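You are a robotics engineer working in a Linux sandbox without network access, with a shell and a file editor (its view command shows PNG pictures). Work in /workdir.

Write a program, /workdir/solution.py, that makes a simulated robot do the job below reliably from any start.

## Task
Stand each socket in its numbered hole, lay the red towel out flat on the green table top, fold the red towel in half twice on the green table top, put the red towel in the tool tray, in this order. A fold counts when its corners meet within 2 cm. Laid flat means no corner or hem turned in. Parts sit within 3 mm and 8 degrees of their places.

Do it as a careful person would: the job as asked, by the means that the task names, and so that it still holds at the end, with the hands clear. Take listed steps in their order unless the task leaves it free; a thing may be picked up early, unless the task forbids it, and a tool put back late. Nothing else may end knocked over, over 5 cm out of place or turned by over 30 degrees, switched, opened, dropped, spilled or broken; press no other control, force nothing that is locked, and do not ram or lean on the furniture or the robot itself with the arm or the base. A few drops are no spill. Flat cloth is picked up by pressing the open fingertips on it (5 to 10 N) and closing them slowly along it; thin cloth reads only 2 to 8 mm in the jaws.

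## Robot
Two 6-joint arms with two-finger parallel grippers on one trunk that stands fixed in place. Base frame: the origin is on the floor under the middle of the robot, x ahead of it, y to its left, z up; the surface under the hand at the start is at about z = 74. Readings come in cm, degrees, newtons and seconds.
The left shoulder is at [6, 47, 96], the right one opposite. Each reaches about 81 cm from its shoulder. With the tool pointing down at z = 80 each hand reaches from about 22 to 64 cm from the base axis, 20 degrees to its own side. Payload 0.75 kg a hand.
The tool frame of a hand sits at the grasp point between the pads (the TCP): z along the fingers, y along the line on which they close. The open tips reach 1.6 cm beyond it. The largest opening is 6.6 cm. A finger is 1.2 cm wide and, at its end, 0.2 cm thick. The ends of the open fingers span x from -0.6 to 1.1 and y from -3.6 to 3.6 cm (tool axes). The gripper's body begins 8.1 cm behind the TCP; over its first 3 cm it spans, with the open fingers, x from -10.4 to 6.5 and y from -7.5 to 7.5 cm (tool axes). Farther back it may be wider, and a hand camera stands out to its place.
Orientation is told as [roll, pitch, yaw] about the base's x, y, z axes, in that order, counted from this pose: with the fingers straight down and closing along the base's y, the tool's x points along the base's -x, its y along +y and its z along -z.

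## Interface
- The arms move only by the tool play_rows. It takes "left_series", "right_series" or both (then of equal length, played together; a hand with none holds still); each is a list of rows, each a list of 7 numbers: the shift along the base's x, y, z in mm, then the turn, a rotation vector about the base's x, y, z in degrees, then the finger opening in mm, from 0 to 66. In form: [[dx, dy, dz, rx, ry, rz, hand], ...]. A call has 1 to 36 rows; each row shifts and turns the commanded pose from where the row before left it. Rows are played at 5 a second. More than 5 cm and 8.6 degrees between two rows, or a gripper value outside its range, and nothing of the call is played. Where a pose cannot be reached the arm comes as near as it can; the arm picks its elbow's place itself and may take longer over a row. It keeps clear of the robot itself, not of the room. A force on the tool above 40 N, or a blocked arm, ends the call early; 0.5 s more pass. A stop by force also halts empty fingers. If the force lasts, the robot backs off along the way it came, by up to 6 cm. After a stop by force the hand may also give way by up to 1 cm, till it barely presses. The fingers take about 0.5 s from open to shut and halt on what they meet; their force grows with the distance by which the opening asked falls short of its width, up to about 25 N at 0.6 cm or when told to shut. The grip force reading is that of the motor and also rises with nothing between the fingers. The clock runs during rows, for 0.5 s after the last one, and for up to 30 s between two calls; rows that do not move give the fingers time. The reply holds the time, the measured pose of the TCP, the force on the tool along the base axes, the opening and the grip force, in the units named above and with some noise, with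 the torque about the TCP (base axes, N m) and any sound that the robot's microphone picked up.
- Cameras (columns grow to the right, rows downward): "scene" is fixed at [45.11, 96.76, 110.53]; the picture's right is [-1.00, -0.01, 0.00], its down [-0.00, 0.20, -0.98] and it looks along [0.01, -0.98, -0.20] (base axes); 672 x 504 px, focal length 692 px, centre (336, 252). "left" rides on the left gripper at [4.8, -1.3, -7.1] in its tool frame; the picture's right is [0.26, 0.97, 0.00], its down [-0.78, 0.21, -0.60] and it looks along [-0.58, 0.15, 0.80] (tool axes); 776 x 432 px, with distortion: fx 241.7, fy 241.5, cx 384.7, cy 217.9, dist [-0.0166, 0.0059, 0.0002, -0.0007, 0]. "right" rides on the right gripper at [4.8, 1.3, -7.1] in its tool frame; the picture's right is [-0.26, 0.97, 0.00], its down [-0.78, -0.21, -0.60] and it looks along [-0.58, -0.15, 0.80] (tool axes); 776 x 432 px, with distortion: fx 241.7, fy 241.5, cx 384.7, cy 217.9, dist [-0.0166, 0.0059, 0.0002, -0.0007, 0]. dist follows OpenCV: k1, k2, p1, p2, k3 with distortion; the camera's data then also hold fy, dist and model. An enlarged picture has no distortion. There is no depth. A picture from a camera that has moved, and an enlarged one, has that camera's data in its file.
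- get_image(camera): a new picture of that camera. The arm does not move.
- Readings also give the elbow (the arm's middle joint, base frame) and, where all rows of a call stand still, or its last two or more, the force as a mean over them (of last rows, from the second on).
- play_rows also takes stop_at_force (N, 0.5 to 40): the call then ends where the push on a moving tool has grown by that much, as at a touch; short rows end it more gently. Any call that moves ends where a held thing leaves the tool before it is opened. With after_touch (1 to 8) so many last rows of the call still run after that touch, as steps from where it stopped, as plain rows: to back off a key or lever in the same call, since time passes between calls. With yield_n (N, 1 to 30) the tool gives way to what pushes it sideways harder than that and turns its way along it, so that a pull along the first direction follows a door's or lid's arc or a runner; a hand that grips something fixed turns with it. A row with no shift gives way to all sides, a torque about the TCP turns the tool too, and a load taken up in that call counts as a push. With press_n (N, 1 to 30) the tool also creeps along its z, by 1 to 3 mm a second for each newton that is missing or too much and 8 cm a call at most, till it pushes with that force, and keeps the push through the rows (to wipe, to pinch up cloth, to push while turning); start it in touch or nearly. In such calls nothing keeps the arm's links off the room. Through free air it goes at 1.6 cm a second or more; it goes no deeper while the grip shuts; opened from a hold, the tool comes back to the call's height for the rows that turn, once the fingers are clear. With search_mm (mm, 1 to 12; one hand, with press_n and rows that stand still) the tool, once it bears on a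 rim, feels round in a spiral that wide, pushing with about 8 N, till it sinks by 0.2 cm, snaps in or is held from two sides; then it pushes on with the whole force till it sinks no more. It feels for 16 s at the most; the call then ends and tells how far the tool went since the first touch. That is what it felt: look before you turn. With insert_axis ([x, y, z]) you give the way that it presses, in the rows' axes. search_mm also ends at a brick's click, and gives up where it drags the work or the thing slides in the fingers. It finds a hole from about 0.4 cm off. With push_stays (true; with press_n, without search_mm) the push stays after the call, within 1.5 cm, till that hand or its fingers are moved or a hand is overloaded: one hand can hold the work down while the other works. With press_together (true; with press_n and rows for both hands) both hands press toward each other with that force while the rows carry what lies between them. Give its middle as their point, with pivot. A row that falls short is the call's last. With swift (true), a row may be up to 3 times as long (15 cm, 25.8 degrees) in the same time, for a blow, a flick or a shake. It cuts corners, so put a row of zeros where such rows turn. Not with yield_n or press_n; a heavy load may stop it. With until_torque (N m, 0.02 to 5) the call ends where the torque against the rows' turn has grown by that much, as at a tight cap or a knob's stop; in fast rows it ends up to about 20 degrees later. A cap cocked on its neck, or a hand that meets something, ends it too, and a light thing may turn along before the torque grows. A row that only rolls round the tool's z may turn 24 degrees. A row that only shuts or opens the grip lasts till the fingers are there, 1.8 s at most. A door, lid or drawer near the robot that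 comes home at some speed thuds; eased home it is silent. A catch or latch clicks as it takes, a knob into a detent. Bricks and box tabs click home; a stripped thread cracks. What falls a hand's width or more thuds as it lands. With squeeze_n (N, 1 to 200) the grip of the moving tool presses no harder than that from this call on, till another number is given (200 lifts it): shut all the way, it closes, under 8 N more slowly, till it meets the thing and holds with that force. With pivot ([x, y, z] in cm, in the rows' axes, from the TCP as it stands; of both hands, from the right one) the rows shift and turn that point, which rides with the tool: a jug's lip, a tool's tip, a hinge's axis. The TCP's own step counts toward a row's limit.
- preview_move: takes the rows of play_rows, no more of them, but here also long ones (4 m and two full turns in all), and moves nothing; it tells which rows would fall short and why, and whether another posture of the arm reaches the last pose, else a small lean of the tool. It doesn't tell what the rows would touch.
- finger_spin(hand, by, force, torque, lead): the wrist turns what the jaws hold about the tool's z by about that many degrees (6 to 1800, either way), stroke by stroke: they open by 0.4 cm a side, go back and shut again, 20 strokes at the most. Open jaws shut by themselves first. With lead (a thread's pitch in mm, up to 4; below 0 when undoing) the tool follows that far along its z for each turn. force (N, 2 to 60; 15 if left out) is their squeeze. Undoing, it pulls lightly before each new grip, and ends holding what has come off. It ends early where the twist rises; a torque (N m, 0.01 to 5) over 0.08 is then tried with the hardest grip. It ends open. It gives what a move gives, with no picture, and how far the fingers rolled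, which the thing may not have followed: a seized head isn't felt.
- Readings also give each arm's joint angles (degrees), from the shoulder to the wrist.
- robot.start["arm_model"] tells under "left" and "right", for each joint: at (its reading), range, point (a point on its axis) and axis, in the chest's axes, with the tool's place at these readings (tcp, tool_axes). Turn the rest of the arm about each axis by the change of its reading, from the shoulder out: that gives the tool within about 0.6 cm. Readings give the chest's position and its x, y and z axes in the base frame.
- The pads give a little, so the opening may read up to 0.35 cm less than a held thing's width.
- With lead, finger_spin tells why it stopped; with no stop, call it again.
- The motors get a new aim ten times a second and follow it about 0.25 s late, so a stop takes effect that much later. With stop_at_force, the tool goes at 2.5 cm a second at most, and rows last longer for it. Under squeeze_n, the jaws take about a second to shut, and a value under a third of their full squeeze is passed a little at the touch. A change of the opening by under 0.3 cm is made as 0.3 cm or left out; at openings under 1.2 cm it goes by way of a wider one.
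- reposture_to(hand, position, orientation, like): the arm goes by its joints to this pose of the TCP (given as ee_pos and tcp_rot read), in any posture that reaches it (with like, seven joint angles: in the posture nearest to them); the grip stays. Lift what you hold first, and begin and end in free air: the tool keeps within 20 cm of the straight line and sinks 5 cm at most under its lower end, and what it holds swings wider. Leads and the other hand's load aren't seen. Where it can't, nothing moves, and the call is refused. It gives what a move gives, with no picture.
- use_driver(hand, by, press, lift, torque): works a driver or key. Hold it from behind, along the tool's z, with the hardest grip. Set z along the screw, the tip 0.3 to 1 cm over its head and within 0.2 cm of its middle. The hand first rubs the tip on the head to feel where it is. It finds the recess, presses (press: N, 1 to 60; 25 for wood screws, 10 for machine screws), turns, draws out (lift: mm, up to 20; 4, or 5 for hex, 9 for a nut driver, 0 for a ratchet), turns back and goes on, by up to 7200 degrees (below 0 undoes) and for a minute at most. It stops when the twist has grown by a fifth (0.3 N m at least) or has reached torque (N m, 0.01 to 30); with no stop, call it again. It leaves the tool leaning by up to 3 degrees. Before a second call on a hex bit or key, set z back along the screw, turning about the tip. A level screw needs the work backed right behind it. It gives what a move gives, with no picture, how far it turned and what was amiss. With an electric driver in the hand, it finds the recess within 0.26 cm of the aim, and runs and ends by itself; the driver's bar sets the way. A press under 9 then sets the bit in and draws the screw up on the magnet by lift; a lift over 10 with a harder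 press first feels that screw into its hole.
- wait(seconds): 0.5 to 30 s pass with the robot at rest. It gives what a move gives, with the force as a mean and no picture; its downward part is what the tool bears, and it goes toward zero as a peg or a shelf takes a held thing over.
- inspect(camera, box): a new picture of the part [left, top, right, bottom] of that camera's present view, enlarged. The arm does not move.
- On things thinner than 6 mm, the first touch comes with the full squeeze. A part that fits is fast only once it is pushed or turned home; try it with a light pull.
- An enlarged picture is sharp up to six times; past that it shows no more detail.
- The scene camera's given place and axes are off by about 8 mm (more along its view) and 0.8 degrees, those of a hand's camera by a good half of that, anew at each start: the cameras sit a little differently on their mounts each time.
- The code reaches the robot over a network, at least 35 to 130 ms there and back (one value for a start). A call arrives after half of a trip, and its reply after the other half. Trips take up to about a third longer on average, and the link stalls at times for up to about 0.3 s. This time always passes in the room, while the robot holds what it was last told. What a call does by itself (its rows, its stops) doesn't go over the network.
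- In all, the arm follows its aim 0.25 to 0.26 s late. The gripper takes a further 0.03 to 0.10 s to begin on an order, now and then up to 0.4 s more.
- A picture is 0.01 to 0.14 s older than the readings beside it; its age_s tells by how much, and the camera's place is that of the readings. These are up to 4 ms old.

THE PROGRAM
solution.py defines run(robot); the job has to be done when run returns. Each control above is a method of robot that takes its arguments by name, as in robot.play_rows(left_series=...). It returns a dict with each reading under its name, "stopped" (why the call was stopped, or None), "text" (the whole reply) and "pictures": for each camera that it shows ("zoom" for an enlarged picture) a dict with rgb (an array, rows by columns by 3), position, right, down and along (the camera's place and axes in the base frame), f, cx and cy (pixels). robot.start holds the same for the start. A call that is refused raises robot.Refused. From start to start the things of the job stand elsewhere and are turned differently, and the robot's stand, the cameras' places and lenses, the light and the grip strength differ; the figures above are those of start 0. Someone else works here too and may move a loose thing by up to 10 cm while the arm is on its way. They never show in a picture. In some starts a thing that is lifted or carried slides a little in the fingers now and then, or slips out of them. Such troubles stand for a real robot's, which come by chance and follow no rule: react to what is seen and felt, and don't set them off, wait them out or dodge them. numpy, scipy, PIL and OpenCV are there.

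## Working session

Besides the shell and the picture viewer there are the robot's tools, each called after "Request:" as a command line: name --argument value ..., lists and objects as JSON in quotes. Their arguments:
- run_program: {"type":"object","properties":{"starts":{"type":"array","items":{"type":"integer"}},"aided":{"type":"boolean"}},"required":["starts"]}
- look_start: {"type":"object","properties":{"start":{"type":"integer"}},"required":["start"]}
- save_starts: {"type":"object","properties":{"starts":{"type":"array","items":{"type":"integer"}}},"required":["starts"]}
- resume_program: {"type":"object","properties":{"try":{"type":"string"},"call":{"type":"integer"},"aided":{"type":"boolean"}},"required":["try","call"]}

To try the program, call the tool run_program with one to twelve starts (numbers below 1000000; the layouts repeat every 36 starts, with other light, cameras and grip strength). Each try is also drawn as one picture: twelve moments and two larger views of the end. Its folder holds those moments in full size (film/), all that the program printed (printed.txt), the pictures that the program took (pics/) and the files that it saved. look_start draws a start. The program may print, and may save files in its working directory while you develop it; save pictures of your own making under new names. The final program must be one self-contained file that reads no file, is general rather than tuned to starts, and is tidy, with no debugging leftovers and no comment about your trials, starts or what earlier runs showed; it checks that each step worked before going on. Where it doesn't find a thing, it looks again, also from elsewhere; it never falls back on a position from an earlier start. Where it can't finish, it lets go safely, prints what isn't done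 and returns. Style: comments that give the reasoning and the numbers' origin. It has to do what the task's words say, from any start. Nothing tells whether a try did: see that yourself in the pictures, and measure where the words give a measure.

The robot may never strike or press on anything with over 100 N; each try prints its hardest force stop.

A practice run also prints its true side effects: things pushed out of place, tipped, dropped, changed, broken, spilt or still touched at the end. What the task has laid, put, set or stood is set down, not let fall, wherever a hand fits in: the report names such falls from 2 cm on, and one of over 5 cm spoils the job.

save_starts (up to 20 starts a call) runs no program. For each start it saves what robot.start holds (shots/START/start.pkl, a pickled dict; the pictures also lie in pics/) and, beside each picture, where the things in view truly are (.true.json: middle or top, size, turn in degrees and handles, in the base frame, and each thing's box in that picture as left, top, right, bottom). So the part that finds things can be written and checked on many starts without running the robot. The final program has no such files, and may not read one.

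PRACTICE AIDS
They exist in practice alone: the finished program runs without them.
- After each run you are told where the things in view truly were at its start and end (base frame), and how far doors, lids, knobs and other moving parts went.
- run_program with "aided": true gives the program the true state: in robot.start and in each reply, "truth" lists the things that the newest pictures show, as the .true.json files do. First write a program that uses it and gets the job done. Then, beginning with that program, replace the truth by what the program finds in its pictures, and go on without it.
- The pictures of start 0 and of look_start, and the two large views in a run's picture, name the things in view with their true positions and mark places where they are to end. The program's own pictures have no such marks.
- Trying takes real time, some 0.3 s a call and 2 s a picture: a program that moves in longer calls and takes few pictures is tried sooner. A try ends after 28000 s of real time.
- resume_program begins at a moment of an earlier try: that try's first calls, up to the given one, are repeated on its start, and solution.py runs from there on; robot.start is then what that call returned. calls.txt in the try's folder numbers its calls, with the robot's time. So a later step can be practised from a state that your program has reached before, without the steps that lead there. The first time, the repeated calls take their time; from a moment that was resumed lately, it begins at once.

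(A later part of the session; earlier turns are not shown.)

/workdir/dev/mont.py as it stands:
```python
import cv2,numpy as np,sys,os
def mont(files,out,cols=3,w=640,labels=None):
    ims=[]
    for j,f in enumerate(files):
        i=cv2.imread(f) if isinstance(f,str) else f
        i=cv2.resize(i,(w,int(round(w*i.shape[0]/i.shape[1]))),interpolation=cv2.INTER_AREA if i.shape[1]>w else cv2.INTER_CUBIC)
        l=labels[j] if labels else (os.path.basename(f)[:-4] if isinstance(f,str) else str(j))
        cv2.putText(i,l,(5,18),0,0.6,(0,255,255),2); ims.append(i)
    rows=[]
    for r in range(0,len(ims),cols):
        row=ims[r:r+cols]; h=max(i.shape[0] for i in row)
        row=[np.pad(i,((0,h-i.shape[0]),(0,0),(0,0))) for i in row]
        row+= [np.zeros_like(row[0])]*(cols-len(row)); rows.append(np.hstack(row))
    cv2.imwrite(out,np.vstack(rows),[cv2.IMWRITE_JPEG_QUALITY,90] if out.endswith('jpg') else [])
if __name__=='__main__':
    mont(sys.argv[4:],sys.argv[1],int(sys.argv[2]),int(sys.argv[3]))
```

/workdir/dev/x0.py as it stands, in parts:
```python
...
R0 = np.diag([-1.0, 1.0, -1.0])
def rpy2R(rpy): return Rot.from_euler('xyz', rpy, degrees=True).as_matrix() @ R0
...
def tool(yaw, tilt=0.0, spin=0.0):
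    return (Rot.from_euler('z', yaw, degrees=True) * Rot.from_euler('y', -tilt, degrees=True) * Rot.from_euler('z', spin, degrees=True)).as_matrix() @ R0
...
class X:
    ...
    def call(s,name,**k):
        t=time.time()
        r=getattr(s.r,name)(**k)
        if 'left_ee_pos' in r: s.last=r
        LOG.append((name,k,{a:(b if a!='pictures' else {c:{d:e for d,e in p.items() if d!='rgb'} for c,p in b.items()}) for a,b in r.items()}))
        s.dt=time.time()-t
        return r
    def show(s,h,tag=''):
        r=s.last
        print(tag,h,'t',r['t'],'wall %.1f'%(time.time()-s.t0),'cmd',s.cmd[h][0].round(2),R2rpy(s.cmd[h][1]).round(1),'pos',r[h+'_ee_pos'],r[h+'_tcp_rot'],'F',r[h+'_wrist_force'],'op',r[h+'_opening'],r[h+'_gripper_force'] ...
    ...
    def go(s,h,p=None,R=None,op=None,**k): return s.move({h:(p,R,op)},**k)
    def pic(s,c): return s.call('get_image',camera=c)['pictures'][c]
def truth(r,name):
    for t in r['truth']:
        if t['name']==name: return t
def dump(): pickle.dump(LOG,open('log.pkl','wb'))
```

View /workdir/v/a.jpg

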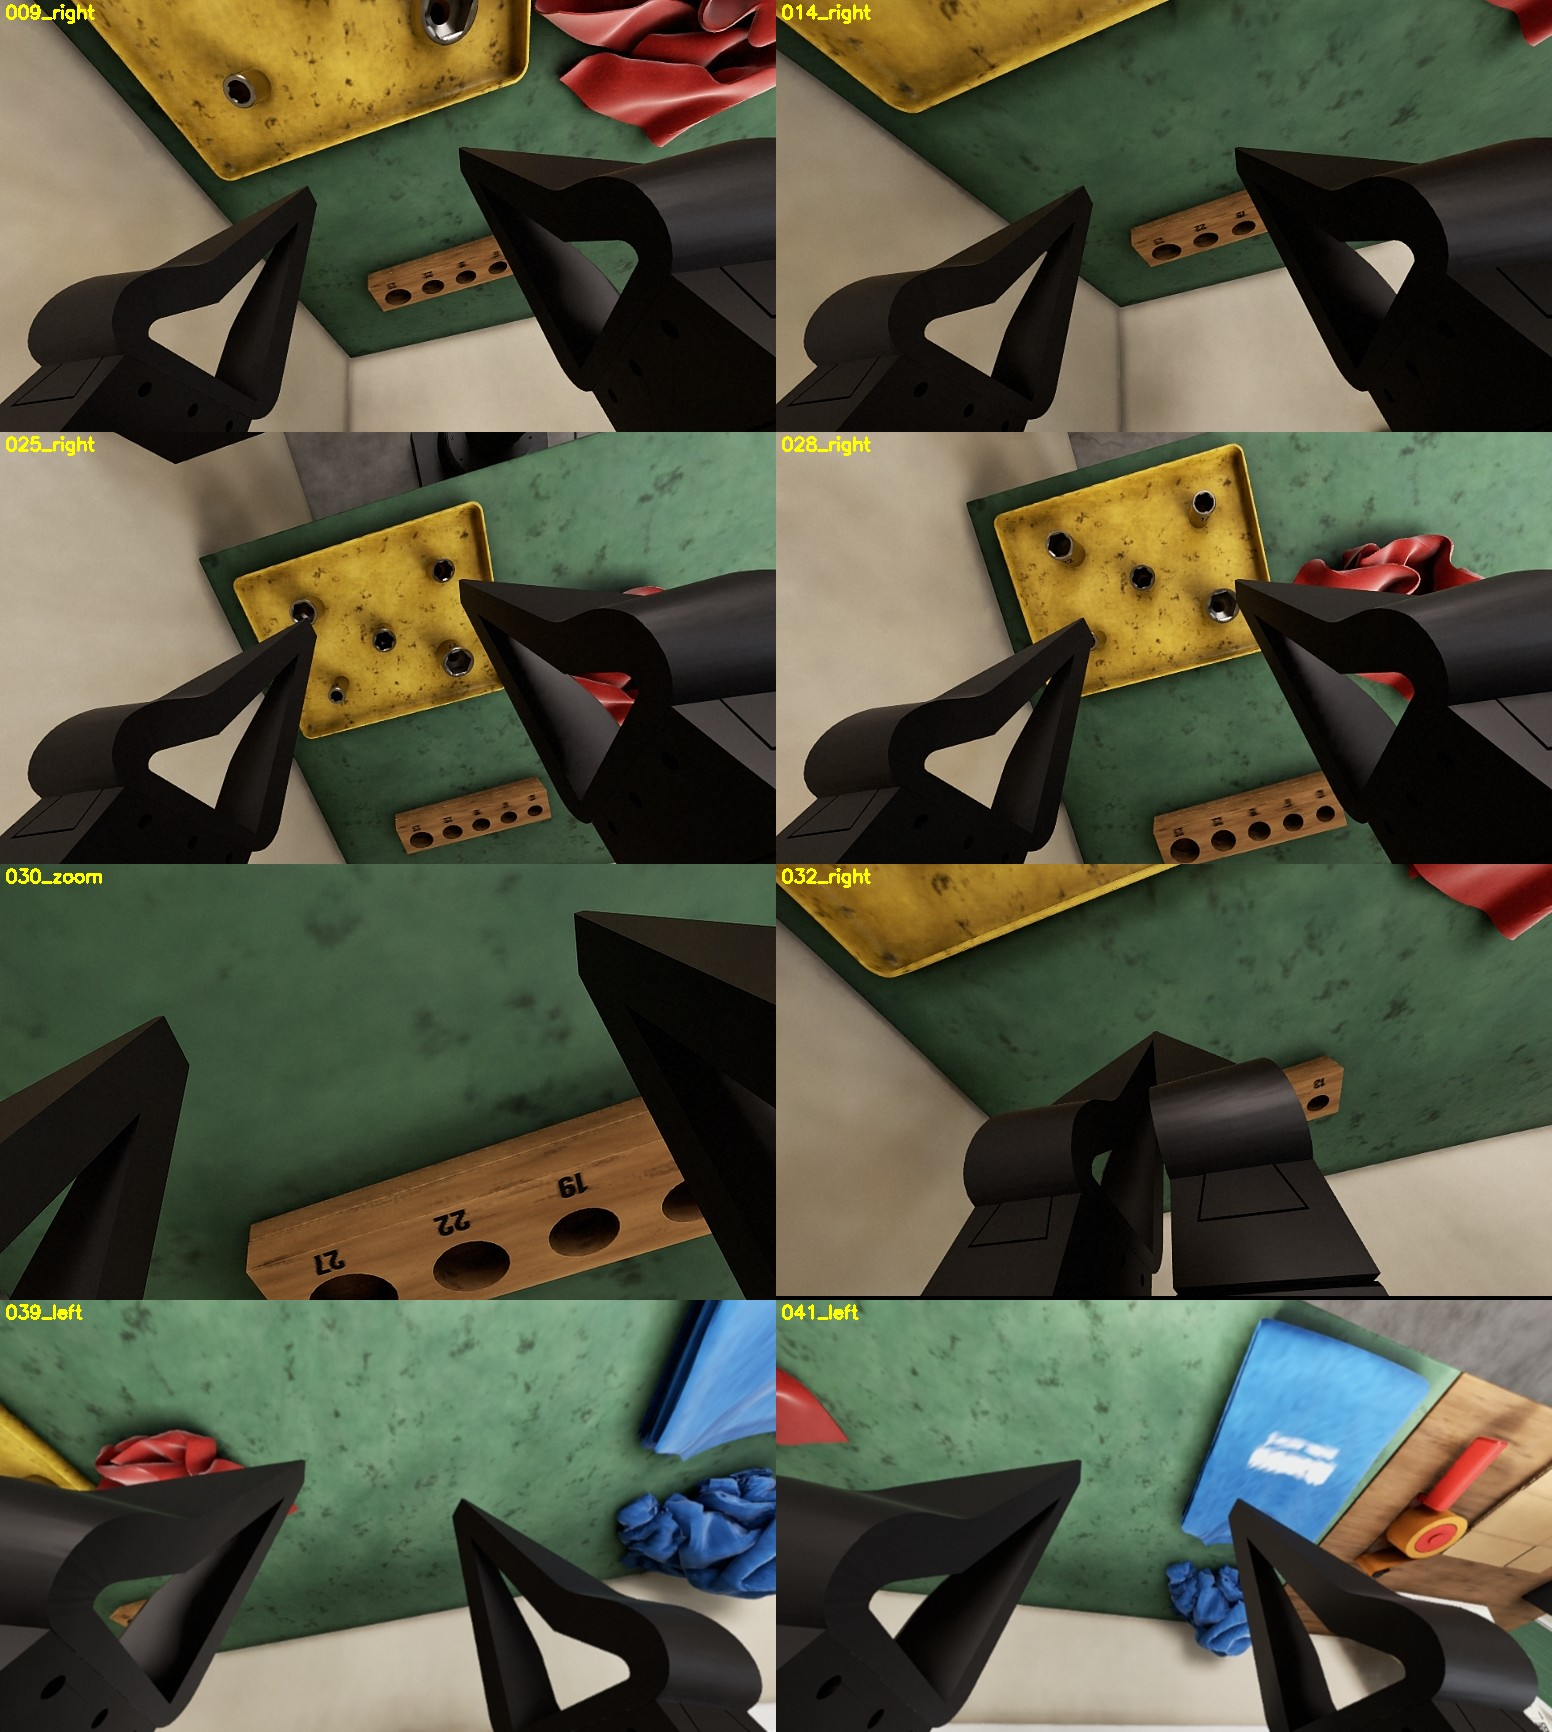

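```bash
cd /workdir/dev && cat > ba.py <<'E'
import numpy as np, cv2, json, glob, os, sys, pickle
from scipy.spatial.transform import Rotation as Rot
from scipy.optimize import least_squares
class Cam:
    def __init__(s,f):
        d=json.load(open(f[:-4]+'.json')); s.d=d; s.name=os.path.basename(f)[:-4]
        s.rgb=cv2.imread(f)[:,:,::-1].copy()
        s.p=np.array(d['position']); M=np.array([d['right'],d['down'],d['along']]).T
        u,_,vt=np.linalg.svd(M); s.R=u@vt
        s.K=np.array([[d['f'],0,d['cx']],[0,d.get('fy',d['f']),d['cy']],[0,0,1]]); s.dist=np.array(d.get('dist',[0]*5),float)
        s.p0=s.p.copy(); s.R0=s.R.copy()
    def proj(s,P,p=None,R=None):
        p=s.p if p is None else p; R=s.R if R is None else R
        q=(P-p)@R; z=np.maximum(q[...,2],1e-3); x=q[...,0]/z; y=q[...,1]/z; r2=np.minimum(x*x+y*y,6); k1,k2,p1,p2,k3=s.dist
        g=1+k1*r2+k2*r2*r2
        return np.stack([s.K[0,0]*(x*g+2*p1*x*y+p2*(r2+2*x*x))+s.K[0,2], s.K[1,1]*(y*g+p1*(r2+2*y*y)+2*p2*x*y)+s.K[1,2]],-1)
    def norm(s,uv):
        n=cv2.undistortPointsIter(np.array(uv,float).reshape(-1,1,2),s.K,s.dist,None,None,(3,30,1e-8)).reshape(-1,2)
        return np.c_[n,np.ones(len(n))]
    def hit(s,uv,z=74.):
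        d=s.norm(uv)@s.R.T
        return s.p+d*((z-s.p[2])/d[:,2])[:,None]
    def top(s,x0=22,x1=100,y0=-68,y1=50,res=0.15,z=74.):
        X,Y=np.meshgrid(np.arange(x0,x1,res),np.arange(y0,y1,res),indexing='ij')
        uv=s.proj(np.stack([X,Y,X*0+z],-1)).astype(np.float32)
        return cv2.remap(s.rgb,uv[...,0],uv[...,1],cv2.INTER_LINEAR)
def feats(c):
    T=c.top(); f=T.astype(np.float32)
    m=((f[...,1]>1.15*f[...,0])&(f[...,1]>1.05*f[...,2])&(f[...,1]>25)).astype(np.uint8)
    m=cv2.erode(cv2.morphologyEx(m,cv2.MORPH_CLOSE,np.ones((7,7))),np.ones((9,9)))
    g=np.log(f[...,1]+5); mm=m.astype(np.float32)
    hp=(g-cv2.GaussianBlur(g*mm,(0,0),12)/(cv2.GaussianBlur(mm,(0,0),12)+1e-3))*mm
    im=np.clip(128+hp*400,0,255).astype(np.uint8)
    k,d=cv2.SIFT_create(contrastThreshold=0.02).detectAndCompute(im,m)
    xy=np.array([[22+p.pt[1]*.15,-68+p.pt[0]*.15,74] for p in k])
    return xy,c.proj(xy),d,im
def bundle(cams,anchors):
    F=[feats(c) for c in cams]; M=[]
    for i in range(len(cams)):
        for j in range(i):
            m=cv2.BFMatcher().knnMatch(F[i][2],F[j][2],k=2)
            m=np.array([(a.queryIdx,a.trainIdx) for a,b in m if a.distance<0.8*b.distance and np.linalg.norm(F[i][0][a.queryIdx]-F[j][0][a.trainIdx])<12])
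            if len(m)<10: continue
            H,ok=cv2.findHomography(F[i][0][m[:,0],:2],F[j][0][m[:,1],:2],cv2.RANSAC,0.25)
            if ok is None or ok.sum()<10: continue
            m=m[ok.ravel()>0][:80]
            M.append((i,j,cams[i].norm(F[i][1][m[:,0]]),cams[j].norm(F[j][1][m[:,1]])))
    print('pairs',len(M),[sum(len(m[2]) for m in M if k in m[:2]) for k in range(len(cams))])
    def res(v):
        v=v.reshape(-1,6); P=[c.p0+w[:3] for c,w in zip(cams,v)]; R=[Rot.from_rotvec(w[3:],degrees=True).as_matrix()@c.R0 for c,w in zip(cams,v)]
        out=[(v/[1,1,1,4,4,4]).ravel()*0.3]
        for i,j,a,b in M:
            for (i,j,a,b) in ((i,j,a,b),(j,i,b,a)):
                d=a@R[i].T; X=P[i]+d*((74-P[i][2])/d[:,2])[:,None]; q=(X-P[j])@R[j]
                out.append(((q[:,:2]/q[:,2:]-b[:,:2])*240*0.5).ravel())
        for i,X,uv in anchors: out.append((cams[i].proj(np.array(X),P[i],R[i])-uv).ravel()*2)
        return np.concatenate(out)
    r=least_squares(res,np.zeros(6*len(cams)),loss='soft_l1')
    print('rms',np.sqrt(np.mean(r.fun**2)))
    for c,w in zip(cams,r.x.reshape(-1,6)):
        c.p=c.p0+w[:3]; c.R=Rot.from_rotvec(w[3:],degrees=True).as_matrix()@c.R0; c.w=w
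    return F
if __name__=='__main__':
    fs=sorted(glob.glob('/workdir/runs/004_start4/pics/*right.png'))+sorted(glob.glob('/workdir/runs/004_start4/pics/*left.png'))
    cams=[Cam(f) for f in fs]; ix={c.name:i for i,c in enumerate(cams)}
    S=[[44.8,-53.2,78.2],[34,-37.9,78.2],[39.6,-45.8,78.2],[34.3,-53.4,78.2],[44.5,-38.2,78.2]]
    A=[(ix['025_right'],[S[0],S[1],S[2],S[4]],np.array([[336.5,263.5],[444,138.5],[384,208],[459,230]])),(ix['028_right'],[S[1],S[2],S[3],S[4]],np.array([[428.5,70],[366,144.5],[282,112],[447.5,174]])),(ix['009_right'],[S[0]],np.array([[239,91]]))]
    F=bundle(cams,A)
    for c in cams:
        off=np.array([4.8,1.3 if 'right' in c.name else -1.3,-7.1])
        sg=1 if 'right' in c.name else -1
        Rc=np.array([[-.26*sg,.97,0],[-.78,-.21*sg,-.6],[-.58,-.15*sg,.8]]).T
        tcp0=c.p0-c.R0@Rc.T@off; tcp=c.p-c.R@Rc.T@off
        print(c.name,'tcp',tcp0.round(1),'dcam',c.w[:3].round(2),'drot',c.w[3:].round(2),'dtcp',(tcp-tcp0).round(2))
    c=cams[ix['028_right']]
    cv2.imwrite('/workdir/v/a.png',np.hstack([F[0][3],F[ix['028_right']][3]]))
    print([ (cams[ix[n]].hit([u],76.6)).round(2) for n,u in [('028_right',[408,419]),('028_right',[447,409]),('028_right',[483,399]),('028_right',[517,390]),('028_right',[549,382])]])
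E
time python3 ba.py
```

```text
pairs 93 [729, 692, 689, 736, 635, 647, 662, 597, 502, 755, 720, 585, 561, 276, 308, 214]
rms 0.31028788902043636
000_right tcp [ 37.  -42.5  98.9] dcam [-0.5  -0.16  0.8 ] drot [ 4.87 -1.21 -0.41] dtcp [-0.36  0.41  0.81]
007_right tcp [ 44.9 -45.1  98. ] dcam [-0.48 -0.32  0.74] drot [ 4.76 -1.7  -0.35] dtcp [-0.28  0.23  0.8 ]
009_right tcp [ 49.6 -45.   89.8] dcam [-0.43 -0.35  0.76] drot [ 4.45 -1.69 -1.21] dtcp [-0.25  0.1   0.81]
011_right tcp [ 54.6 -45.   87.6] dcam [-0.43 -0.44  0.78] drot [ 4.54 -1.67 -1.01] dtcp [-0.24  0.03  0.84]
014_right tcp [ 54.8 -45.1  86.4] dcam [-0.61 -0.48  0.79] drot [ 3.8  -1.74 -1.76] dtcp [-0.47 -0.29  0.91]
016_right tcp [ 54.8 -44.9  87.8] dcam [-0.34 -0.57  0.7 ] drot [ 5.26 -1.73 -0.4 ] dtcp [-0.1   0.15  0.7 ]
018_right tcp [ 54.8 -44.9  86.2] dcam [-0.52 -0.51  0.61] drot [ 4.43 -1.81 -1.1 ] dtcp [-0.26 -0.05  0.88]
021_right tcp [ 54.8 -45.2  86.3] dcam [-0.31 -0.44  1.01] drot [ 4.66 -1.56 -1.09] dtcp [-0.17  0.09  0.83]
023_right tcp [ 35.1 -45.3  89.7] dcam [-0.41 -0.09  0.73] drot [ 4.12 -1.65 -1.86] dtcp [-0.24  0.26  0.79]
025_right tcp [ 34.9 -45.1  95.3] dcam [-0.24 -0.21  0.66] drot [ 5.17 -1.59 -1.11] dtcp [-0.03  0.5   0.64]
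028_right tcp [ 45.1 -45.   95.1] dcam [-0.16 -0.59  0.6 ] drot [ 5.69 -1.61 -0.58] dtcp [0.08 0.25 0.54]
032_right tcp [ 57.  -44.   85.9] dcam [-0.41 -0.5   0.81] drot [ 4.61 -1.51 -0.92] dtcp [-0.24 -0.01  0.85]
035_right tcp [ 57.  -44.   85.9] dcam [-0.46 -0.49  0.78] drot [ 4.58 -1.65 -0.9 ] dtcp [-0.27 -0.    0.84]
000_left tcp [28.7 -3.5 95.5] dcam [-0.3  -0.21 -0.32] drot [ 3.72 -1.7   1.66] dtcp [-0.14  0.39 -0.07]
039_left tcp [ 44.8   9.9 100.7] dcam [-0.5  -0.08  0.07] drot [ 4.36 -0.1   1.92] dtcp [-0.45  0.62  0.  ]
041_left tcp [ 40.2  34.9 105.4] dcam [-0.53 -0.21  0.15] drot [4.04 1.51 1.03] dtcp [-0.74  0.38  0.13]
[array([[ 74.38, -49.09,  76.6 ]]), array([[ 74.  , -43.83,  76.6 ]]), array([[ 73.55, -39.05,  76.6 ]]), array([[ 73.21, -34.62,  76.6 ]]), array([[ 72.96, -30.53,  76.6 ]])]
real	0m10.648s
user	0m15.920s
sys	0m0.354s
```

```bash
cd /workdir/dev && cat > e2.py <<'E'
ERR={'right':([4.6,-1.6,-1.0],[-0.25,0.1,0.8]),'left':([4.1,-0.3,1.7],[-0.45,0.5,0.0])}
SH={'right':np.array([6,-47.]),'left':np.array([6,47.])}
def fix(h,p,R):
    return np.array(p,float)-ERR[h][1], Rot.from_rotvec(ERR[h][0],degrees=True).inv().as_matrix()@R
def az(h,p): d=np.array(p[:2])-SH[h]; return np.degrees(np.arctan2(d[1],d[0]))
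def tw(x,tag):
    t=truth(x.last,'red towel'); print('   ',tag,x.last['t'],t and (t['own_corners'],t.get('lies_open'),t['top_z']))
    return t
def pinch(x,h,xy,R,op=45,force=6):
    tip=np.array([xy[0],xy[1],74.2]); p=tip-1.6*R[:,2]
    x.go(h,*fix(h,p+[0,0,6],R),op)
    x.go(h,*fix(h,p+[0,0,1.0],R),op,step=1.5,hold=1); x.show(h,'above')
    r=x.call('play_rows',**{h+'_series':[[0,0,0,0,0,0,op]]*8},press_n=force,insert_axis=[0,0,-1]); x.show(h,'pressed'); print(r['text'][:200])
    r=x.call('play_rows',**{h+'_series':[[0,0,0,0,0,0,float(o)] for o in np.linspace(op,0,12)]+[[0,0,0,0,0,0,0]]*2},press_n=force,insert_axis=[0,0,-1]); x.show(h,'shut')
    x.open[h]=0
def run(robot):
    x=X(robot)
    t=tw(x,'start'); c=np.array(t['own_corners'][3]); m=np.array(t['centre'])
    g=c[:2]+3*(m-c)[:2]/np.linalg.norm((m-c)[:2])
    x.go('left',[30,25,100],tool(-30))
    R=tool(az('right',g),25)
    pinch(x,'right',g,R); x.pic('right'); tw(x,'shut')
    x.go('right',x.cmd['right'][0]+[0,0,6],hold=2); x.show('right','lift'); x.pic('right'); tw(x,'lift')
    x.go('right',*fix('right',[48,-5,118],R),hold=5); x.show('right','hang'); x.pic('scene'); tw(x,'hang')
    x.call('inspect',camera='scene',box=[150,50,550,400])
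    x.go('left',*fix('left',[36,22,100],tool(-65,45))); x.pic('left'); tw(x,'hang')
    x.go('left',[30,35,100],tool(-30))
    x.go('right',*fix('right',[52,2,105],R),hold=1); tw(x,'low')
    x.go('right',*fix('right',[42,-25,78],R),step=2,hold=1); tw(x,'laid'); x.pic('scene')
    x.go('right',op=50,hold=3); x.go('right',x.cmd['right'][0]+[-5,-8,18]); tw(x,'rel'); x.pic('scene')
    x.go('right',*fix('right',[47,-12,112],tool(35,-15)),66,hold=2); x.pic('right')
    dump()
E
cat x0.py e2.py > ../solution.py
```

```text
(no output)
```

Request:
run_program --starts '[4]' --aided true

```text
start 4: the program ran to its end; ended at 45 s after 22 calls; force stops 0; side effects: none; picture: runs/005_start4/film.png
truly, at the start (base frame, cm): socket block middle [73.0, -40.4, 75.3], turned -86.0 degrees; thirteen millimetre socket middle [44.8, -53.2, 76.3], turned -89.0 degrees; seventeen millimetre socket middle [34.0, -37.9, 76.3], turned -89.0 degrees; nineteen millimetre socket middle [39.6, -45.8, 76.3], turned -89.0 degrees; twenty-two millimetre socket middle [34.3, -53.4, 76.3], turned -89.0 degrees; twenty-seven millimetre socket middle [44.5, -38.2, 76.3], turned -89.0 degrees; red towel middle [50.0, -18.5, 75.8], its own corners [[46.1, -19.2, 74.1], [46.7, -30.9, 77.6], [51.9, -28.3, 74.7], [57.9, -5.7, 74.1]], 28% lying open; green table top top [60.0, 7.7, 74.0], turned 90.0 degrees; tray top [39.6, -46.3, 74.4], turned -89.0 degrees; tool tray middle [39.6, -46.3, 75.1], turned -89.0 degrees
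truly, at the end (base frame, cm): socket block middle [73.0, -40.4, 75.3], turned -86.0 degrees; thirteen millimetre socket middle [44.6, -57.0, 76.3], turned -91.0 degrees; seventeen millimetre socket middle [34.4, -41.4, 76.3], turned -91.0 degrees; nineteen millimetre socket middle [39.7, -49.3, 76.3], turned -91.0 degrees; twenty-two millimetre socket middle [34.1, -56.9, 76.3], turned -91.0 degrees; twenty-seven millimetre socket middle [44.7, -41.8, 76.3], turned -90.0 degrees; red towel middle [46.0, -20.5, 75.4], its own corners [[46.7, -8.8, 74.1], [48.6, -28.2, 74.2], [52.9, -12.4, 75.3], [42.1, -37.6, 76.8]], 28% lying open; green table top top [60.0, 7.7, 74.0], turned 90.0 degrees; tray top [39.8, -50.3, 74.4], turned -91.0 degrees; folded blue t-shirt middle [45.9, 60.3, 76.9], turned -89.0 degrees; tool tray middle [39.8, -50.3, 75.1], turned -91.0 degrees
    start 0.0 ([[46.1, -19.2, 74.1], [46.7, -30.9, 77.6], [51.9, -28.3, 74.7], [57.9, -5.7, 74.1]], 0.28, 80.4)
above right t 8.0 wall 12.9 cmd [56.04 -8.77 75.85] [ -2.8 -20.9  39.7] pos [55.92, -8.79, 75.88] [-2.3, -21.2, 39.4] F [1.8, 1.4, 1.9] op 4.51 0.1 q [38.0, 57.3, 0.0, 57.7, -2.6, 43.8, 0.5] None
pressed right t 10.3 wall 22.3 cmd [56.04 -8.77 75.85] [ -2.8 -20.9  39.7] pos [56.15, -8.6, 75.66] [-2.7, -22.0, 39.9] F [-8.3, -5.5, 8.9] op 4.49 0.1 q [38.1, 57.7, 0.0, 57.6, -3.0, 42.6, 0.5] None
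t: 10.3
left_ee_pos: [30.21, 24.82, 100.26]
left_tcp_rot: [-1.1, 0.9, -30.0]
left_wrist_force: [3.0, -2.7, -0.4]
left_mean force: [3.13, -3.11, 0.03]
left_wrist_torque: [0.01, -0.02, 0.01]
left_openin
shut right t 21.9 wall 75.5 cmd [56.04 -8.77 75.85] [ -2.8 -20.9  39.7] pos [56.27, -8.65, 75.64] [-2.7, -22.1, 39.6] F [-3.3, -3.2, 8.8] op 0.24 33.2 q [38.0, 57.8, 0.0, 57.5, -3.0, 42.6, 0.7] None
    shut 21.9 ([[46.1, -19.1, 74.1], [46.7, -30.9, 77.6], [54.1, -28.0, 74.1], [57.5, -6.1, 74.9]], 0.29, 79.4)
lift right t 23.5 wall 85.0 cmd [56.04 -8.77 81.85] [ -2.8 -20.9  39.7] pos [55.31, -9.35, 78.08] [-2.7, -18.7, 39.4] F [6.6, 4.9, -3.7] op 0.24 33.1 q [38.1, 54.7, 0.0, 58.0, -3.1, 48.7, 0.8] None
    lift 23.5 ([[46.1, -19.1, 74.1], [46.7, -30.9, 77.6], [53.8, -28.1, 74.1], [56.1, -6.7, 76.9]], 0.27, 80.1)
hang right t 26.4 wall 100.4 cmd [ 48.25  -5.1  117.2 ] [ -2.8 -20.9  39.7] pos [50.45, -5.97, 106.23] [-2.6, -21.5, 39.4] F [0.2, -1.1, -0.5] op 0.24 32.3 q [44.2, 49.4, 0.0, 13.3, -4.4, 96.2, 3.9] None
    hang 26.4 ([[47.5, -3.0, 74.5], [52.2, -23.1, 74.2], [56.2, 5.3, 84.3], [51.0, -2.4, 105.8]], 0.24, 107.6)
    hang 29.1 ([[47.6, -5.9, 74.2], [52.2, -23.1, 74.2], [57.1, -1.6, 81.8], [50.9, -2.5, 104.8]], 0.22, 106.6)
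    low 32.8 ([[47.8, -5.1, 74.1], [52.1, -23.2, 74.2], [58.8, 0.4, 77.7], [51.8, -0.9, 100.5]], 0.23, 102.3)
    laid 37.8 ([[46.7, -8.9, 74.1], [48.6, -28.2, 74.2], [53.0, -12.6, 75.0], [42.8, -28.8, 76.2]], 0.26, 78.0)
    rel 42.0 ([[46.7, -8.8, 74.1], [48.6, -28.2, 74.2], [52.9, -12.4, 75.3], [42.1, -37.6, 76.8]], 0.28, 78.2)
```

```bash
cd /workdir/runs/005_start4; ls pics; cut -c1-300 printed.txt | tail -12; cat calls.txt | tr '\n' ';'; cd pics; python3 /workdir/dev/mont.py /workdir/v/a.jpg 3 600 $(ls *.png | grep -v ^000)
```

```text
000_left.json
000_left.png
000_right.json
000_right.png
000_scene.json
000_scene.png
008_right.json
008_right.png
010_right.json
010_right.png
012_scene.json
012_scene.png
013_zoom.json
013_zoom.png
015_left.json
015_left.png
021_scene.json
021_scene.png
024_scene.json
024_scene.png
026_right.json
026_right.png
left_wrist_torque: [0.01, -0.02, 0.01]
left_openin
shut right t 21.9 wall 75.5 cmd [56.04 -8.77 75.85] [ -2.8 -20.9  39.7] pos [56.27, -8.65, 75.64] [-2.7, -22.1, 39.6] F [-3.3, -3.2, 8.8] op 0.24 33.2 q [38.0, 57.8, 0.0, 57.5, -3.0, 42.6, 0.7] None
    shut 21.9 ([[46.1, -19.1, 74.1], [46.7, -30.9, 77.6], [54.1, -28.0, 74.1], [57.5, -6.1, 74.9]], 0.29, 79.4)
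lift right t 23.5 wall 85.0 cmd [56.04 -8.77 81.85] [ -2.8 -20.9  39.7] pos [55.31, -9.35, 78.08] [-2.7, -18.7, 39.4] F [6.6, 4.9, -3.7] op 0.24 33.1 q [38.1, 54.7, 0.0, 58.0, -3.1, 48.7, 0.8] None
    lift 23.5 ([[46.1, -19.1, 74.1], [46.7, -30.9, 77.6], [53.8, -28.1, 74.1], [56.1, -6.7, 76.9]], 0.27, 80.1)
hang right t 26.4 wall 100.4 cmd [ 48.25  -5.1  117.2 ] [ -2.8 -20.9  39.7] pos [50.45, -5.97, 106.23] [-2.6, -21.5, 39.4] F [0.2, -1.1, -0.5] op 0.24 32.3 q [44.2, 49.4, 0.0, 13.3, -4.4, 96.2, 3.9] None
    hang 26.4 ([[47.5, -3.0, 74.5], [52.2, -23.1, 74.2], [56.2, 5.3, 84.3], [51.0, -2.4, 105.8]], 0.24, 107.6)
    hang 29.1 ([[47.6, -5.9, 74.2], [52.2, -23.1, 74.2], [57.1, -1.6, 81.8], [50.9, -2.5, 104.8]], 0.22, 106.6)
    low 32.8 ([[47.8, -5.1, 74.1], [52.1, -23.2, 74.2], [58.8, 0.4, 77.7], [51.8, -0.9, 100.5]], 0.23, 102.3)
    laid 37.8 ([[46.7, -8.9, 74.1], [48.6, -28.2, 74.2], [53.0, -12.6, 75.0], [42.8, -28.8, 76.2]], 0.26, 78.0)
    rel 42.0 ([[46.7, -8.8, 74.1], [48.6, -28.2, 74.2], [52.9, -12.4, 75.3], [42.1, -37.6, 76.8]], 0.28, 78.2)
1 2.6 s play_rows;2 6.3 s play_rows;3 8.0 s play_rows;4 10.3 s play_rows;5 21.9 s play_rows;6 22.1 s get_image;7 23.5 s play_rows;8 23.7 s get_image;9 26.4 s play_rows;10 26.5 s get_image;11 26.7 s inspect;12 29.1 s play_rows;13 29.3 s get_image;14 31.8 s play_rows;15 32.8 s play_rows;16 37.8 s play_rows;17 38.0 s get_image;18 39.9 s play_rows;19 42.0 s play_rows;20 42.2 s get_image;21 44.7 s play_rows;22 44.9 s get_image;
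```

View /workdir/v/a.jpg

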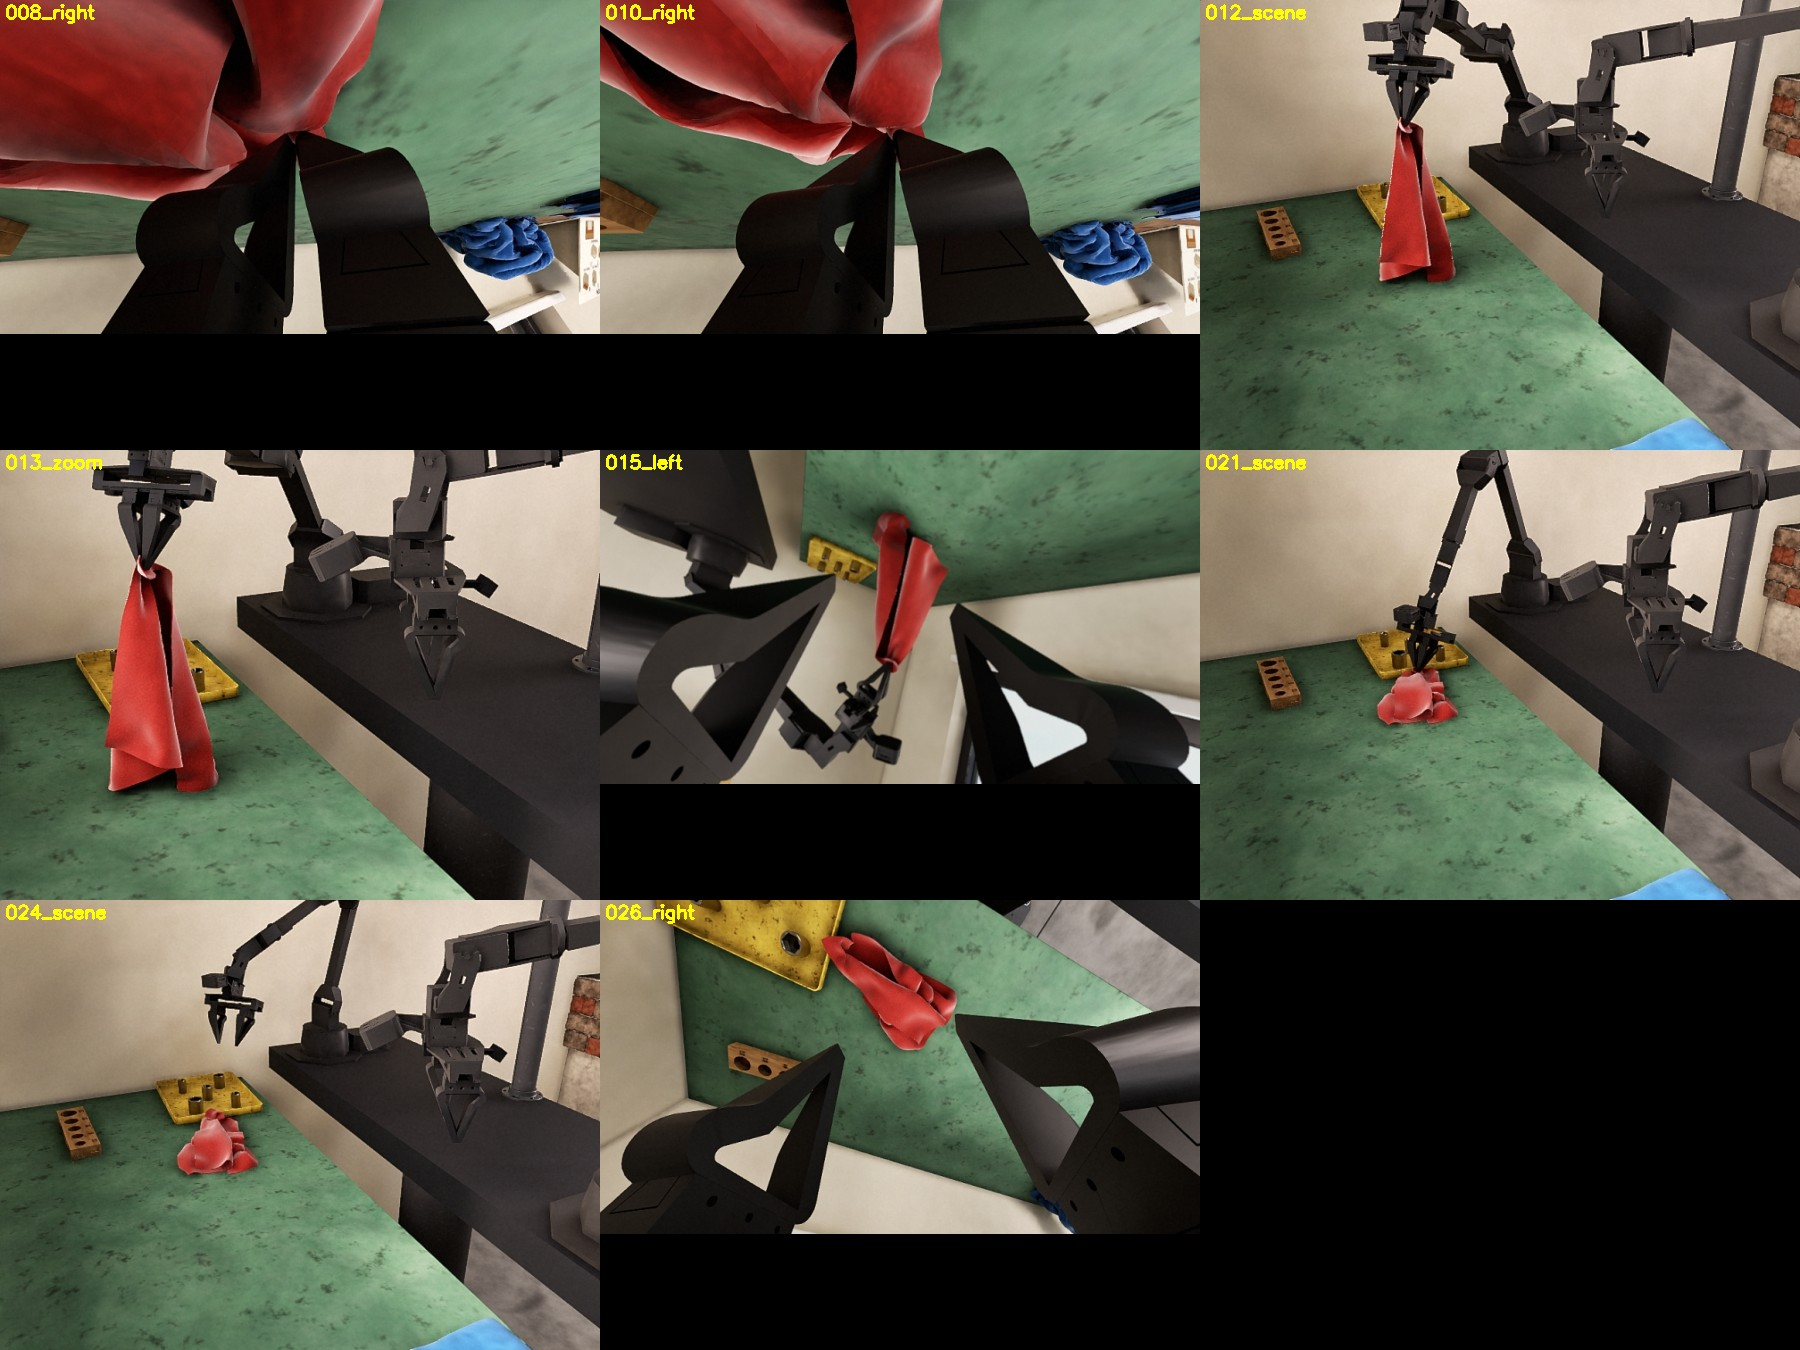

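```bash
cd /workdir/runs/005_start4; python3 - <<'E'
import pickle,numpy as np
L=pickle.load(open('log.pkl','rb'))
for i,(n,k,r) in enumerate(L):
    if n!='play_rows' or 'right_series' not in k: continue
    d=np.array(k['right_series']).sum(0)
    tr=[t for t in r['truth'] if t['name']=='tool tray']
    print(i+1,r['t'],d[:3].round(0),r['right_ee_pos'],r['right_tcp_rot'],r['right_wrist_force'],r['right_opening'],r['stopped'],tr and tr[0]['centre'],{a:b for a,b in r.items() if not a.startswith(('left_','right_','chest','t','pic','stopped'))})
print(L[4][2]['text'])
print(L[8][2]['text'][-500:])
E
```

```text
2 6.3 [ 191.  337. -180.] [55.73, -9.04, 80.49] [-2.4, -20.6, 39.2] [-7.2, -5.8, 0.8] 4.51 None [39.6, -46.3, 75.1] {"right joints allow a turn about the tool's z of": [170.0, -170.0]}
3 8.0 [  0.   0. -50.] [55.92, -8.79, 75.88] [-2.3, -21.2, 39.4] [1.8, 1.4, 1.9] 4.51 None [39.6, -46.3, 75.1] {"right joints allow a turn about the tool's z of": [170.0, -170.0]}
4 10.3 [0 0 0] [56.15, -8.6, 75.66] [-2.7, -22.0, 39.9] [-8.3, -5.5, 8.9] 4.49 None [39.6, -46.3, 75.1] {"right joints allow a turn about the tool's z of": [170.0, -170.0]}
5 21.9 [0. 0. 0.] [56.27, -8.65, 75.64] [-2.7, -22.1, 39.6] [-3.3, -3.2, 8.8] 0.24 None [39.6, -46.3, 75.1] {"right joints allow a turn about the tool's z of": [170.0, -170.0]}
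7 23.5 [ 0.  0. 60.] [55.31, -9.35, 78.08] [-2.7, -18.7, 39.4] [6.6, 4.9, -3.7] 0.24 None [39.6, -46.3, 75.1] {"right joints allow a turn about the tool's z of": [170.0, -170.0]}
9 26.4 [-78.  37. 353.] [50.45, -5.97, 106.23] [-2.6, -21.5, 39.4] [0.2, -1.1, -0.5] 0.24 None [] {'right hand out of reach, approached as far as the arm can': 'row 10 (row 10: the arm is stretched; short by 1.9 cm and 0.0 degrees)', "right joints allow a turn about the tool's z of": [170.0, -170.0]}
15 32.8 [  40.   70. -130.] [51.39, -4.28, 102.28] [-2.7, -21.2, 39.6] [-2.3, -1.8, -0.5] 0.24 None [] {'right hand out of reach, approached as far as the arm can': 'row 2 (row 2: the arm is stretched; short by 0.9 cm and 0.0 degrees)', "right joints allow a turn about the tool's z of": [170.0, -180.0]}
16 37.8 [-100. -270. -270.] [41.64, -30.4, 76.45] [-2.7, -22.5, 40.3] [-0.8, 4.2, 11.6] 0.24 None [39.6, -47.3, 75.1] {"right joints allow a turn about the tool's z of": [230.0, -130.0]}
18 39.9 [0. 0. 0.] [41.62, -30.62, 76.31] [-2.8, -22.5, 40.9] [0.7, 3.6, 10.0] 4.99 None [40.2, -49.4, 75.1] {"right joints allow a turn about the tool's z of": [230.0, -130.0]}
19 42.0 [-50. -80. 180.] [35.98, -39.37, 92.78] [-1.1, -20.1, 39.2] [0.0, 0.2, -4.5] 5.04 None [39.8, -50.3, 75.1] {"right joints allow a turn about the tool's z of": [210.0, -130.0]}
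21 44.7 [100. 210. 160.] [45.13, -21.27, 107.44] [-2.6, 13.0, 36.0] [-8.6, -6.1, -5.0] 6.6 None [39.8, -50.3, 75.1] {'right hand out of reach, approached as far as the arm can': 'row 9 (row 9: joint 5 at its end (1 is at the shoulder); short by 1.0 cm and 1.0 degrees)', "right joints allow a turn about the tool's z of": [170.0, -170.0]}
t: 21.9
left_ee_pos: [30.15, 24.86, 100.35]
left_tcp_rot: [-1.1, 0.8, -30.0]
left_wrist_force: [1.7, -1.4, -0.8]
left_mean force: [2.33, -2.27, -0.23]
left_wrist_torque: [-0.01, -0.05, 0.03]
left_opening: 6.6
left_gripper_force: 0.0
left_joint angles: [41.7, -4.5, 0.0, 106.1, 1.3, 79.0, 11.4]
left_elbow: [8.69, 44.59, 126.4]
right_ee_pos: [56.27, -8.65, 75.64]
right_tcp_rot: [-2.7, -22.1, 39.6]
right_wrist_force: [-3.3, -3.2, 8.8]
right_mean force: [-1.43, -1.36, 8.3]
right_wrist_torque: [0.09, -0.04, 0.02]
right_opening: 0.24
right_gripper_force: 33.2
right_joint angles: [38.0, 57.8, 0.0, 57.5, -3.0, 42.6, 0.7]
right_elbow: [28.5, -29.41, 106.91]
right joints allow a turn about the tool's z of: [170.0, -170.0]
chest position: [0.01, -0.0, 96.01]
chest axes: [[1.0, 0.0, 0.0002], [0.0, 1.0, 0.0], [-0.0002, 0.0, 1.0]]
ce: [0.2, -1.1, -0.5]
right_wrist_torque: [0.12, -0.07, 0.02]
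right_opening: 0.24
right_gripper_force: 32.3
right_joint angles: [44.2, 49.4, 0.0, 13.3, -4.4, 96.2, 3.9]
right_elbow: [25.11, -28.39, 110.99]
right hand out of reach, approached as far as the arm can: row 10 (row 10: the arm is stretched; short by 1.9 cm and 0.0 degrees)
right joints allow a turn about the tool's z of: [170.0, -170.0]
chest position: [0.02, -0.0, 96.01]
chest axes: [[1.0, 0.0, 0.0], [0.0, 1.0, 0.0], [0.0, 0.0, 1.0]]
```

```bash
cd /workdir/dev && cat > kin.py <<'E'
import numpy as np, pickle
from scipy.spatial.transform import Rotation as Rot
from x0 import rpy2R,R2rpy,tool
ID=[0,1,3,4,5,6]
class Kin:
    def __init__(s,start,h):
        m=start['arm_model'][h]; s.q0=np.radians(np.array(m['at'])[ID]); s.pt=np.array(m['point'])[ID]+start['chest position']; s.ax=np.array(m['axis'])[ID]
        s.ax/=np.linalg.norm(s.ax,axis=1)[:,None]
        s.p=np.array(m['tcp'])+start['chest position']; u,_,v=np.linalg.svd(np.array(m['tool_axes']).T); s.R=u@v
        s.lim=np.radians(np.array(m['range'])[ID])
    def fk(s,q):
        R=np.eye(3); t=np.zeros(3); A=[];P=[]
        for i in range(6):
            a=R@s.ax[i]; p=R@s.pt[i]+t; A.append(a);P.append(p)
            Q=Rot.from_rotvec(a*(q[i]-s.q0[i])).as_matrix(); R=Q@R; t=Q@(t-p)+p
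        p=R@s.p+t; A=np.array(A)
        return p,R@s.R,np.vstack([np.cross(A,p-np.array(P)).T,A.T])
    def ik(s,p,R,q):
        q=q.copy()
        for _ in range(30):
            a,B,J=s.fk(q); e=np.r_[p-a,Rot.from_matrix(R@B.T).as_rotvec()]
            q+=np.linalg.solve(J,e)
            if np.abs(e).max()<1e-6: break
        return q
if __name__=='__main__':
    np.set_printoptions(precision=2,suppress=True,linewidth=200)
    st=pickle.load(open('/workdir/shots/4/start.pkl','rb')); L=pickle.load(open('/workdir/runs/004_start4/log.pkl','rb'))
    for h in ('right','left'):
        k=Kin(st,h); p=np.array(st[h+'_ee_pos']); R=rpy2R(st[h+'_tcp_rot']); qp=k.q0
        for n,a,r in L:
            if n=='play_rows' and h+'_series' in a:
                for row in a[h+'_series']:
                    p=p+np.array(row[:3])/10; R=Rot.from_rotvec(row[3:6],degrees=True).as_matrix()@R
                q=np.radians(np.array(r[h+'_joint angles'])[ID]); pf,Rf,J=k.fk(q)
                q=k.ik(np.array(r[h+'_ee_pos']),rpy2R(r[h+'_tcp_rot']),q)
                qc=k.ik(p,R,q); J[:3]/=100
                tau=J.T@np.r_[r[h+'_wrist_force'],r[h+'_wrist_torque']]
                print('fkerr',pf-r[h+'_ee_pos'],'mv',np.degrees(qc-qp).round(0),'lag',np.degrees(q-qc),'tau',tau); qp=qc
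E
python3 kin.py
```

```text
fkerr [0.03 0.03 0.03] mv [ -6.  14. -16.   0.   1.  -5.] lag [ 0.16 -0.59  0.99 -0.2  -0.28  0.31] tau [-0.05  0.5   2.04 -0.06  1.06 -0.02]
fkerr [-0.    0.   -0.04] mv [-0.  0. -0.  0.  0. -0.] lag [ 0.05 -0.39  0.68 -0.1  -0.18  0.28] tau [-0.    0.77  2.2  -0.01  1.03  0.  ]
fkerr [ 0.03  0.   -0.01] mv [ 0.  0.  0.  0. -0.  0.] lag [ 0.05 -0.36  0.6  -0.1  -0.13  0.28] tau [-0.32  0.43  1.9  -0.17  1.01  0.01]
fkerr [ 0.01  0.01 -0.02] mv [ 0.  0. -0. -0.  0.  0.] lag [ 0.04 -0.33  0.54 -0.1  -0.1   0.36] tau [ 0.09  0.43  1.67 -0.02  0.8   0.01]
fkerr [ 0.03  0.01 -0.02] mv [ -0.  14.  -4.   0. -10.  -0.] lag [ 0.07 -0.25  0.85 -0.08  0.01  0.3 ] tau [0.28 0.26 2.06 0.11 1.43 0.03]
fkerr [-0.01 -0.05 -0.03] mv [ -0.  11. -13.  -0.   3.  -0.] lag [ 0.11 -0.57  1.69 -0.09 -0.81  0.34] tau [0.24 0.36 2.17 0.11 1.41 0.06]
fkerr [ 0.02  0.01 -0.02] mv [  0.  -9.  16.  -1. -22.   1.] lag [-0.04  1.72  0.2  -0.05 -0.12  0.11] tau [ 0.04 -0.19 -2.14  0.01 -1.27  0.01]
fkerr [ 0.01  0.   -0.05] mv [ -0.  20. -35.   1.  45.  -1.] lag [ 0.11 -0.58  1.4   0.08 -0.83  0.29] tau [0.11 1.3  2.68 0.01 1.64 0.05]
fkerr [ 0.01 -0.   -0.02] mv [  0. -11.  19.  -1. -23. -30.] lag [-0.04  2.23 -0.29  0.42  0.31 -0.37] tau [ 0.26 -0.46 -2.6   0.13 -1.71  0.03]
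fkerr [-0.02  0.01 -0.04] mv [-0.  0. -0.  0.  0. 60.] lag [-0.06  1.7   0.51 -0.2  -0.44 -0.2 ] tau [-0.03  1.   -0.38 -0.   -0.75  0.01]
fkerr [ 0.03 -0.05  0.02] mv [  2. -36.  49.  -0. -13. -28.] lag [-0.38  0.78 -0.31 -0.05  0.33 -0.05] tau [-0.12 -0.2  -1.88 -0.1  -0.93 -0.01]
fkerr [ 0.05  0.03 -0.  ] mv [ -1.   8. -18.   1.  30.  -1.] lag [-0.06 -0.99  0.37 -0.08  0.12  0.15] tau [0.2  0.09 1.58 0.1  0.76 0.03]
fkerr [ 0.01  0.   -0.01] mv [ -1.  25. -34.   0.  19.  -1.] lag [ 0.05 -0.1  -0.07  0.08  0.17  0.16] tau [0.11 0.29 1.84 0.01 1.03 0.02]
fkerr [ 0.    0.02 -0.04] mv [  1.   8.  -1.  -1. -37.   1.] lag [-0.1  -0.24  0.44  0.23  0.09 -0.18] tau [-0.29 -0.18  0.78 -0.12  0.81 -0.02]
fkerr [ 0.05 -0.02  0.01] mv [ 0.  0. -0.  0.  0.  0.] lag [-0.05 -0.22  0.5   0.21 -0.39 -0.12] tau [ 0.33 -1.11 -0.86  0.16 -0.11 -0.01]
fkerr [ 0.01 -0.01  0.03] mv [ 0.  0. -0. -0.  0.  0.] lag [-0.03 -0.13  0.38  0.21 -0.26 -0.1 ] tau [-0.04  0.08  0.91 -0.12  0.61 -0.05]
fkerr [0.03 0.02 0.08] mv [  1. -49.  42.  -0.   7.   1.] lag [ 0.15  1.32 -0.71  0.23 -0.32  0.1 ] tau [-0.03 -0.41 -2.17 -0.   -1.28 -0.01]
fkerr [0.03 0.01 0.05] mv [-22.  -5.   1.  -0.   3. -52.] lag [-0.28 -0.05 -1.31  1.21  1.19 -0.04] tau [ 0.18  1.03  2.44 -0.02  2.22 -0.03]
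fkerr [0.05 0.04 0.02] mv [-24. -41.  53.   0. -12.   6.] lag [-0.45  0.83 -1.74  1.18  1.56 -0.36] tau [-0.08  0.06 -1.78 -0.03 -1.39  0.02]
```

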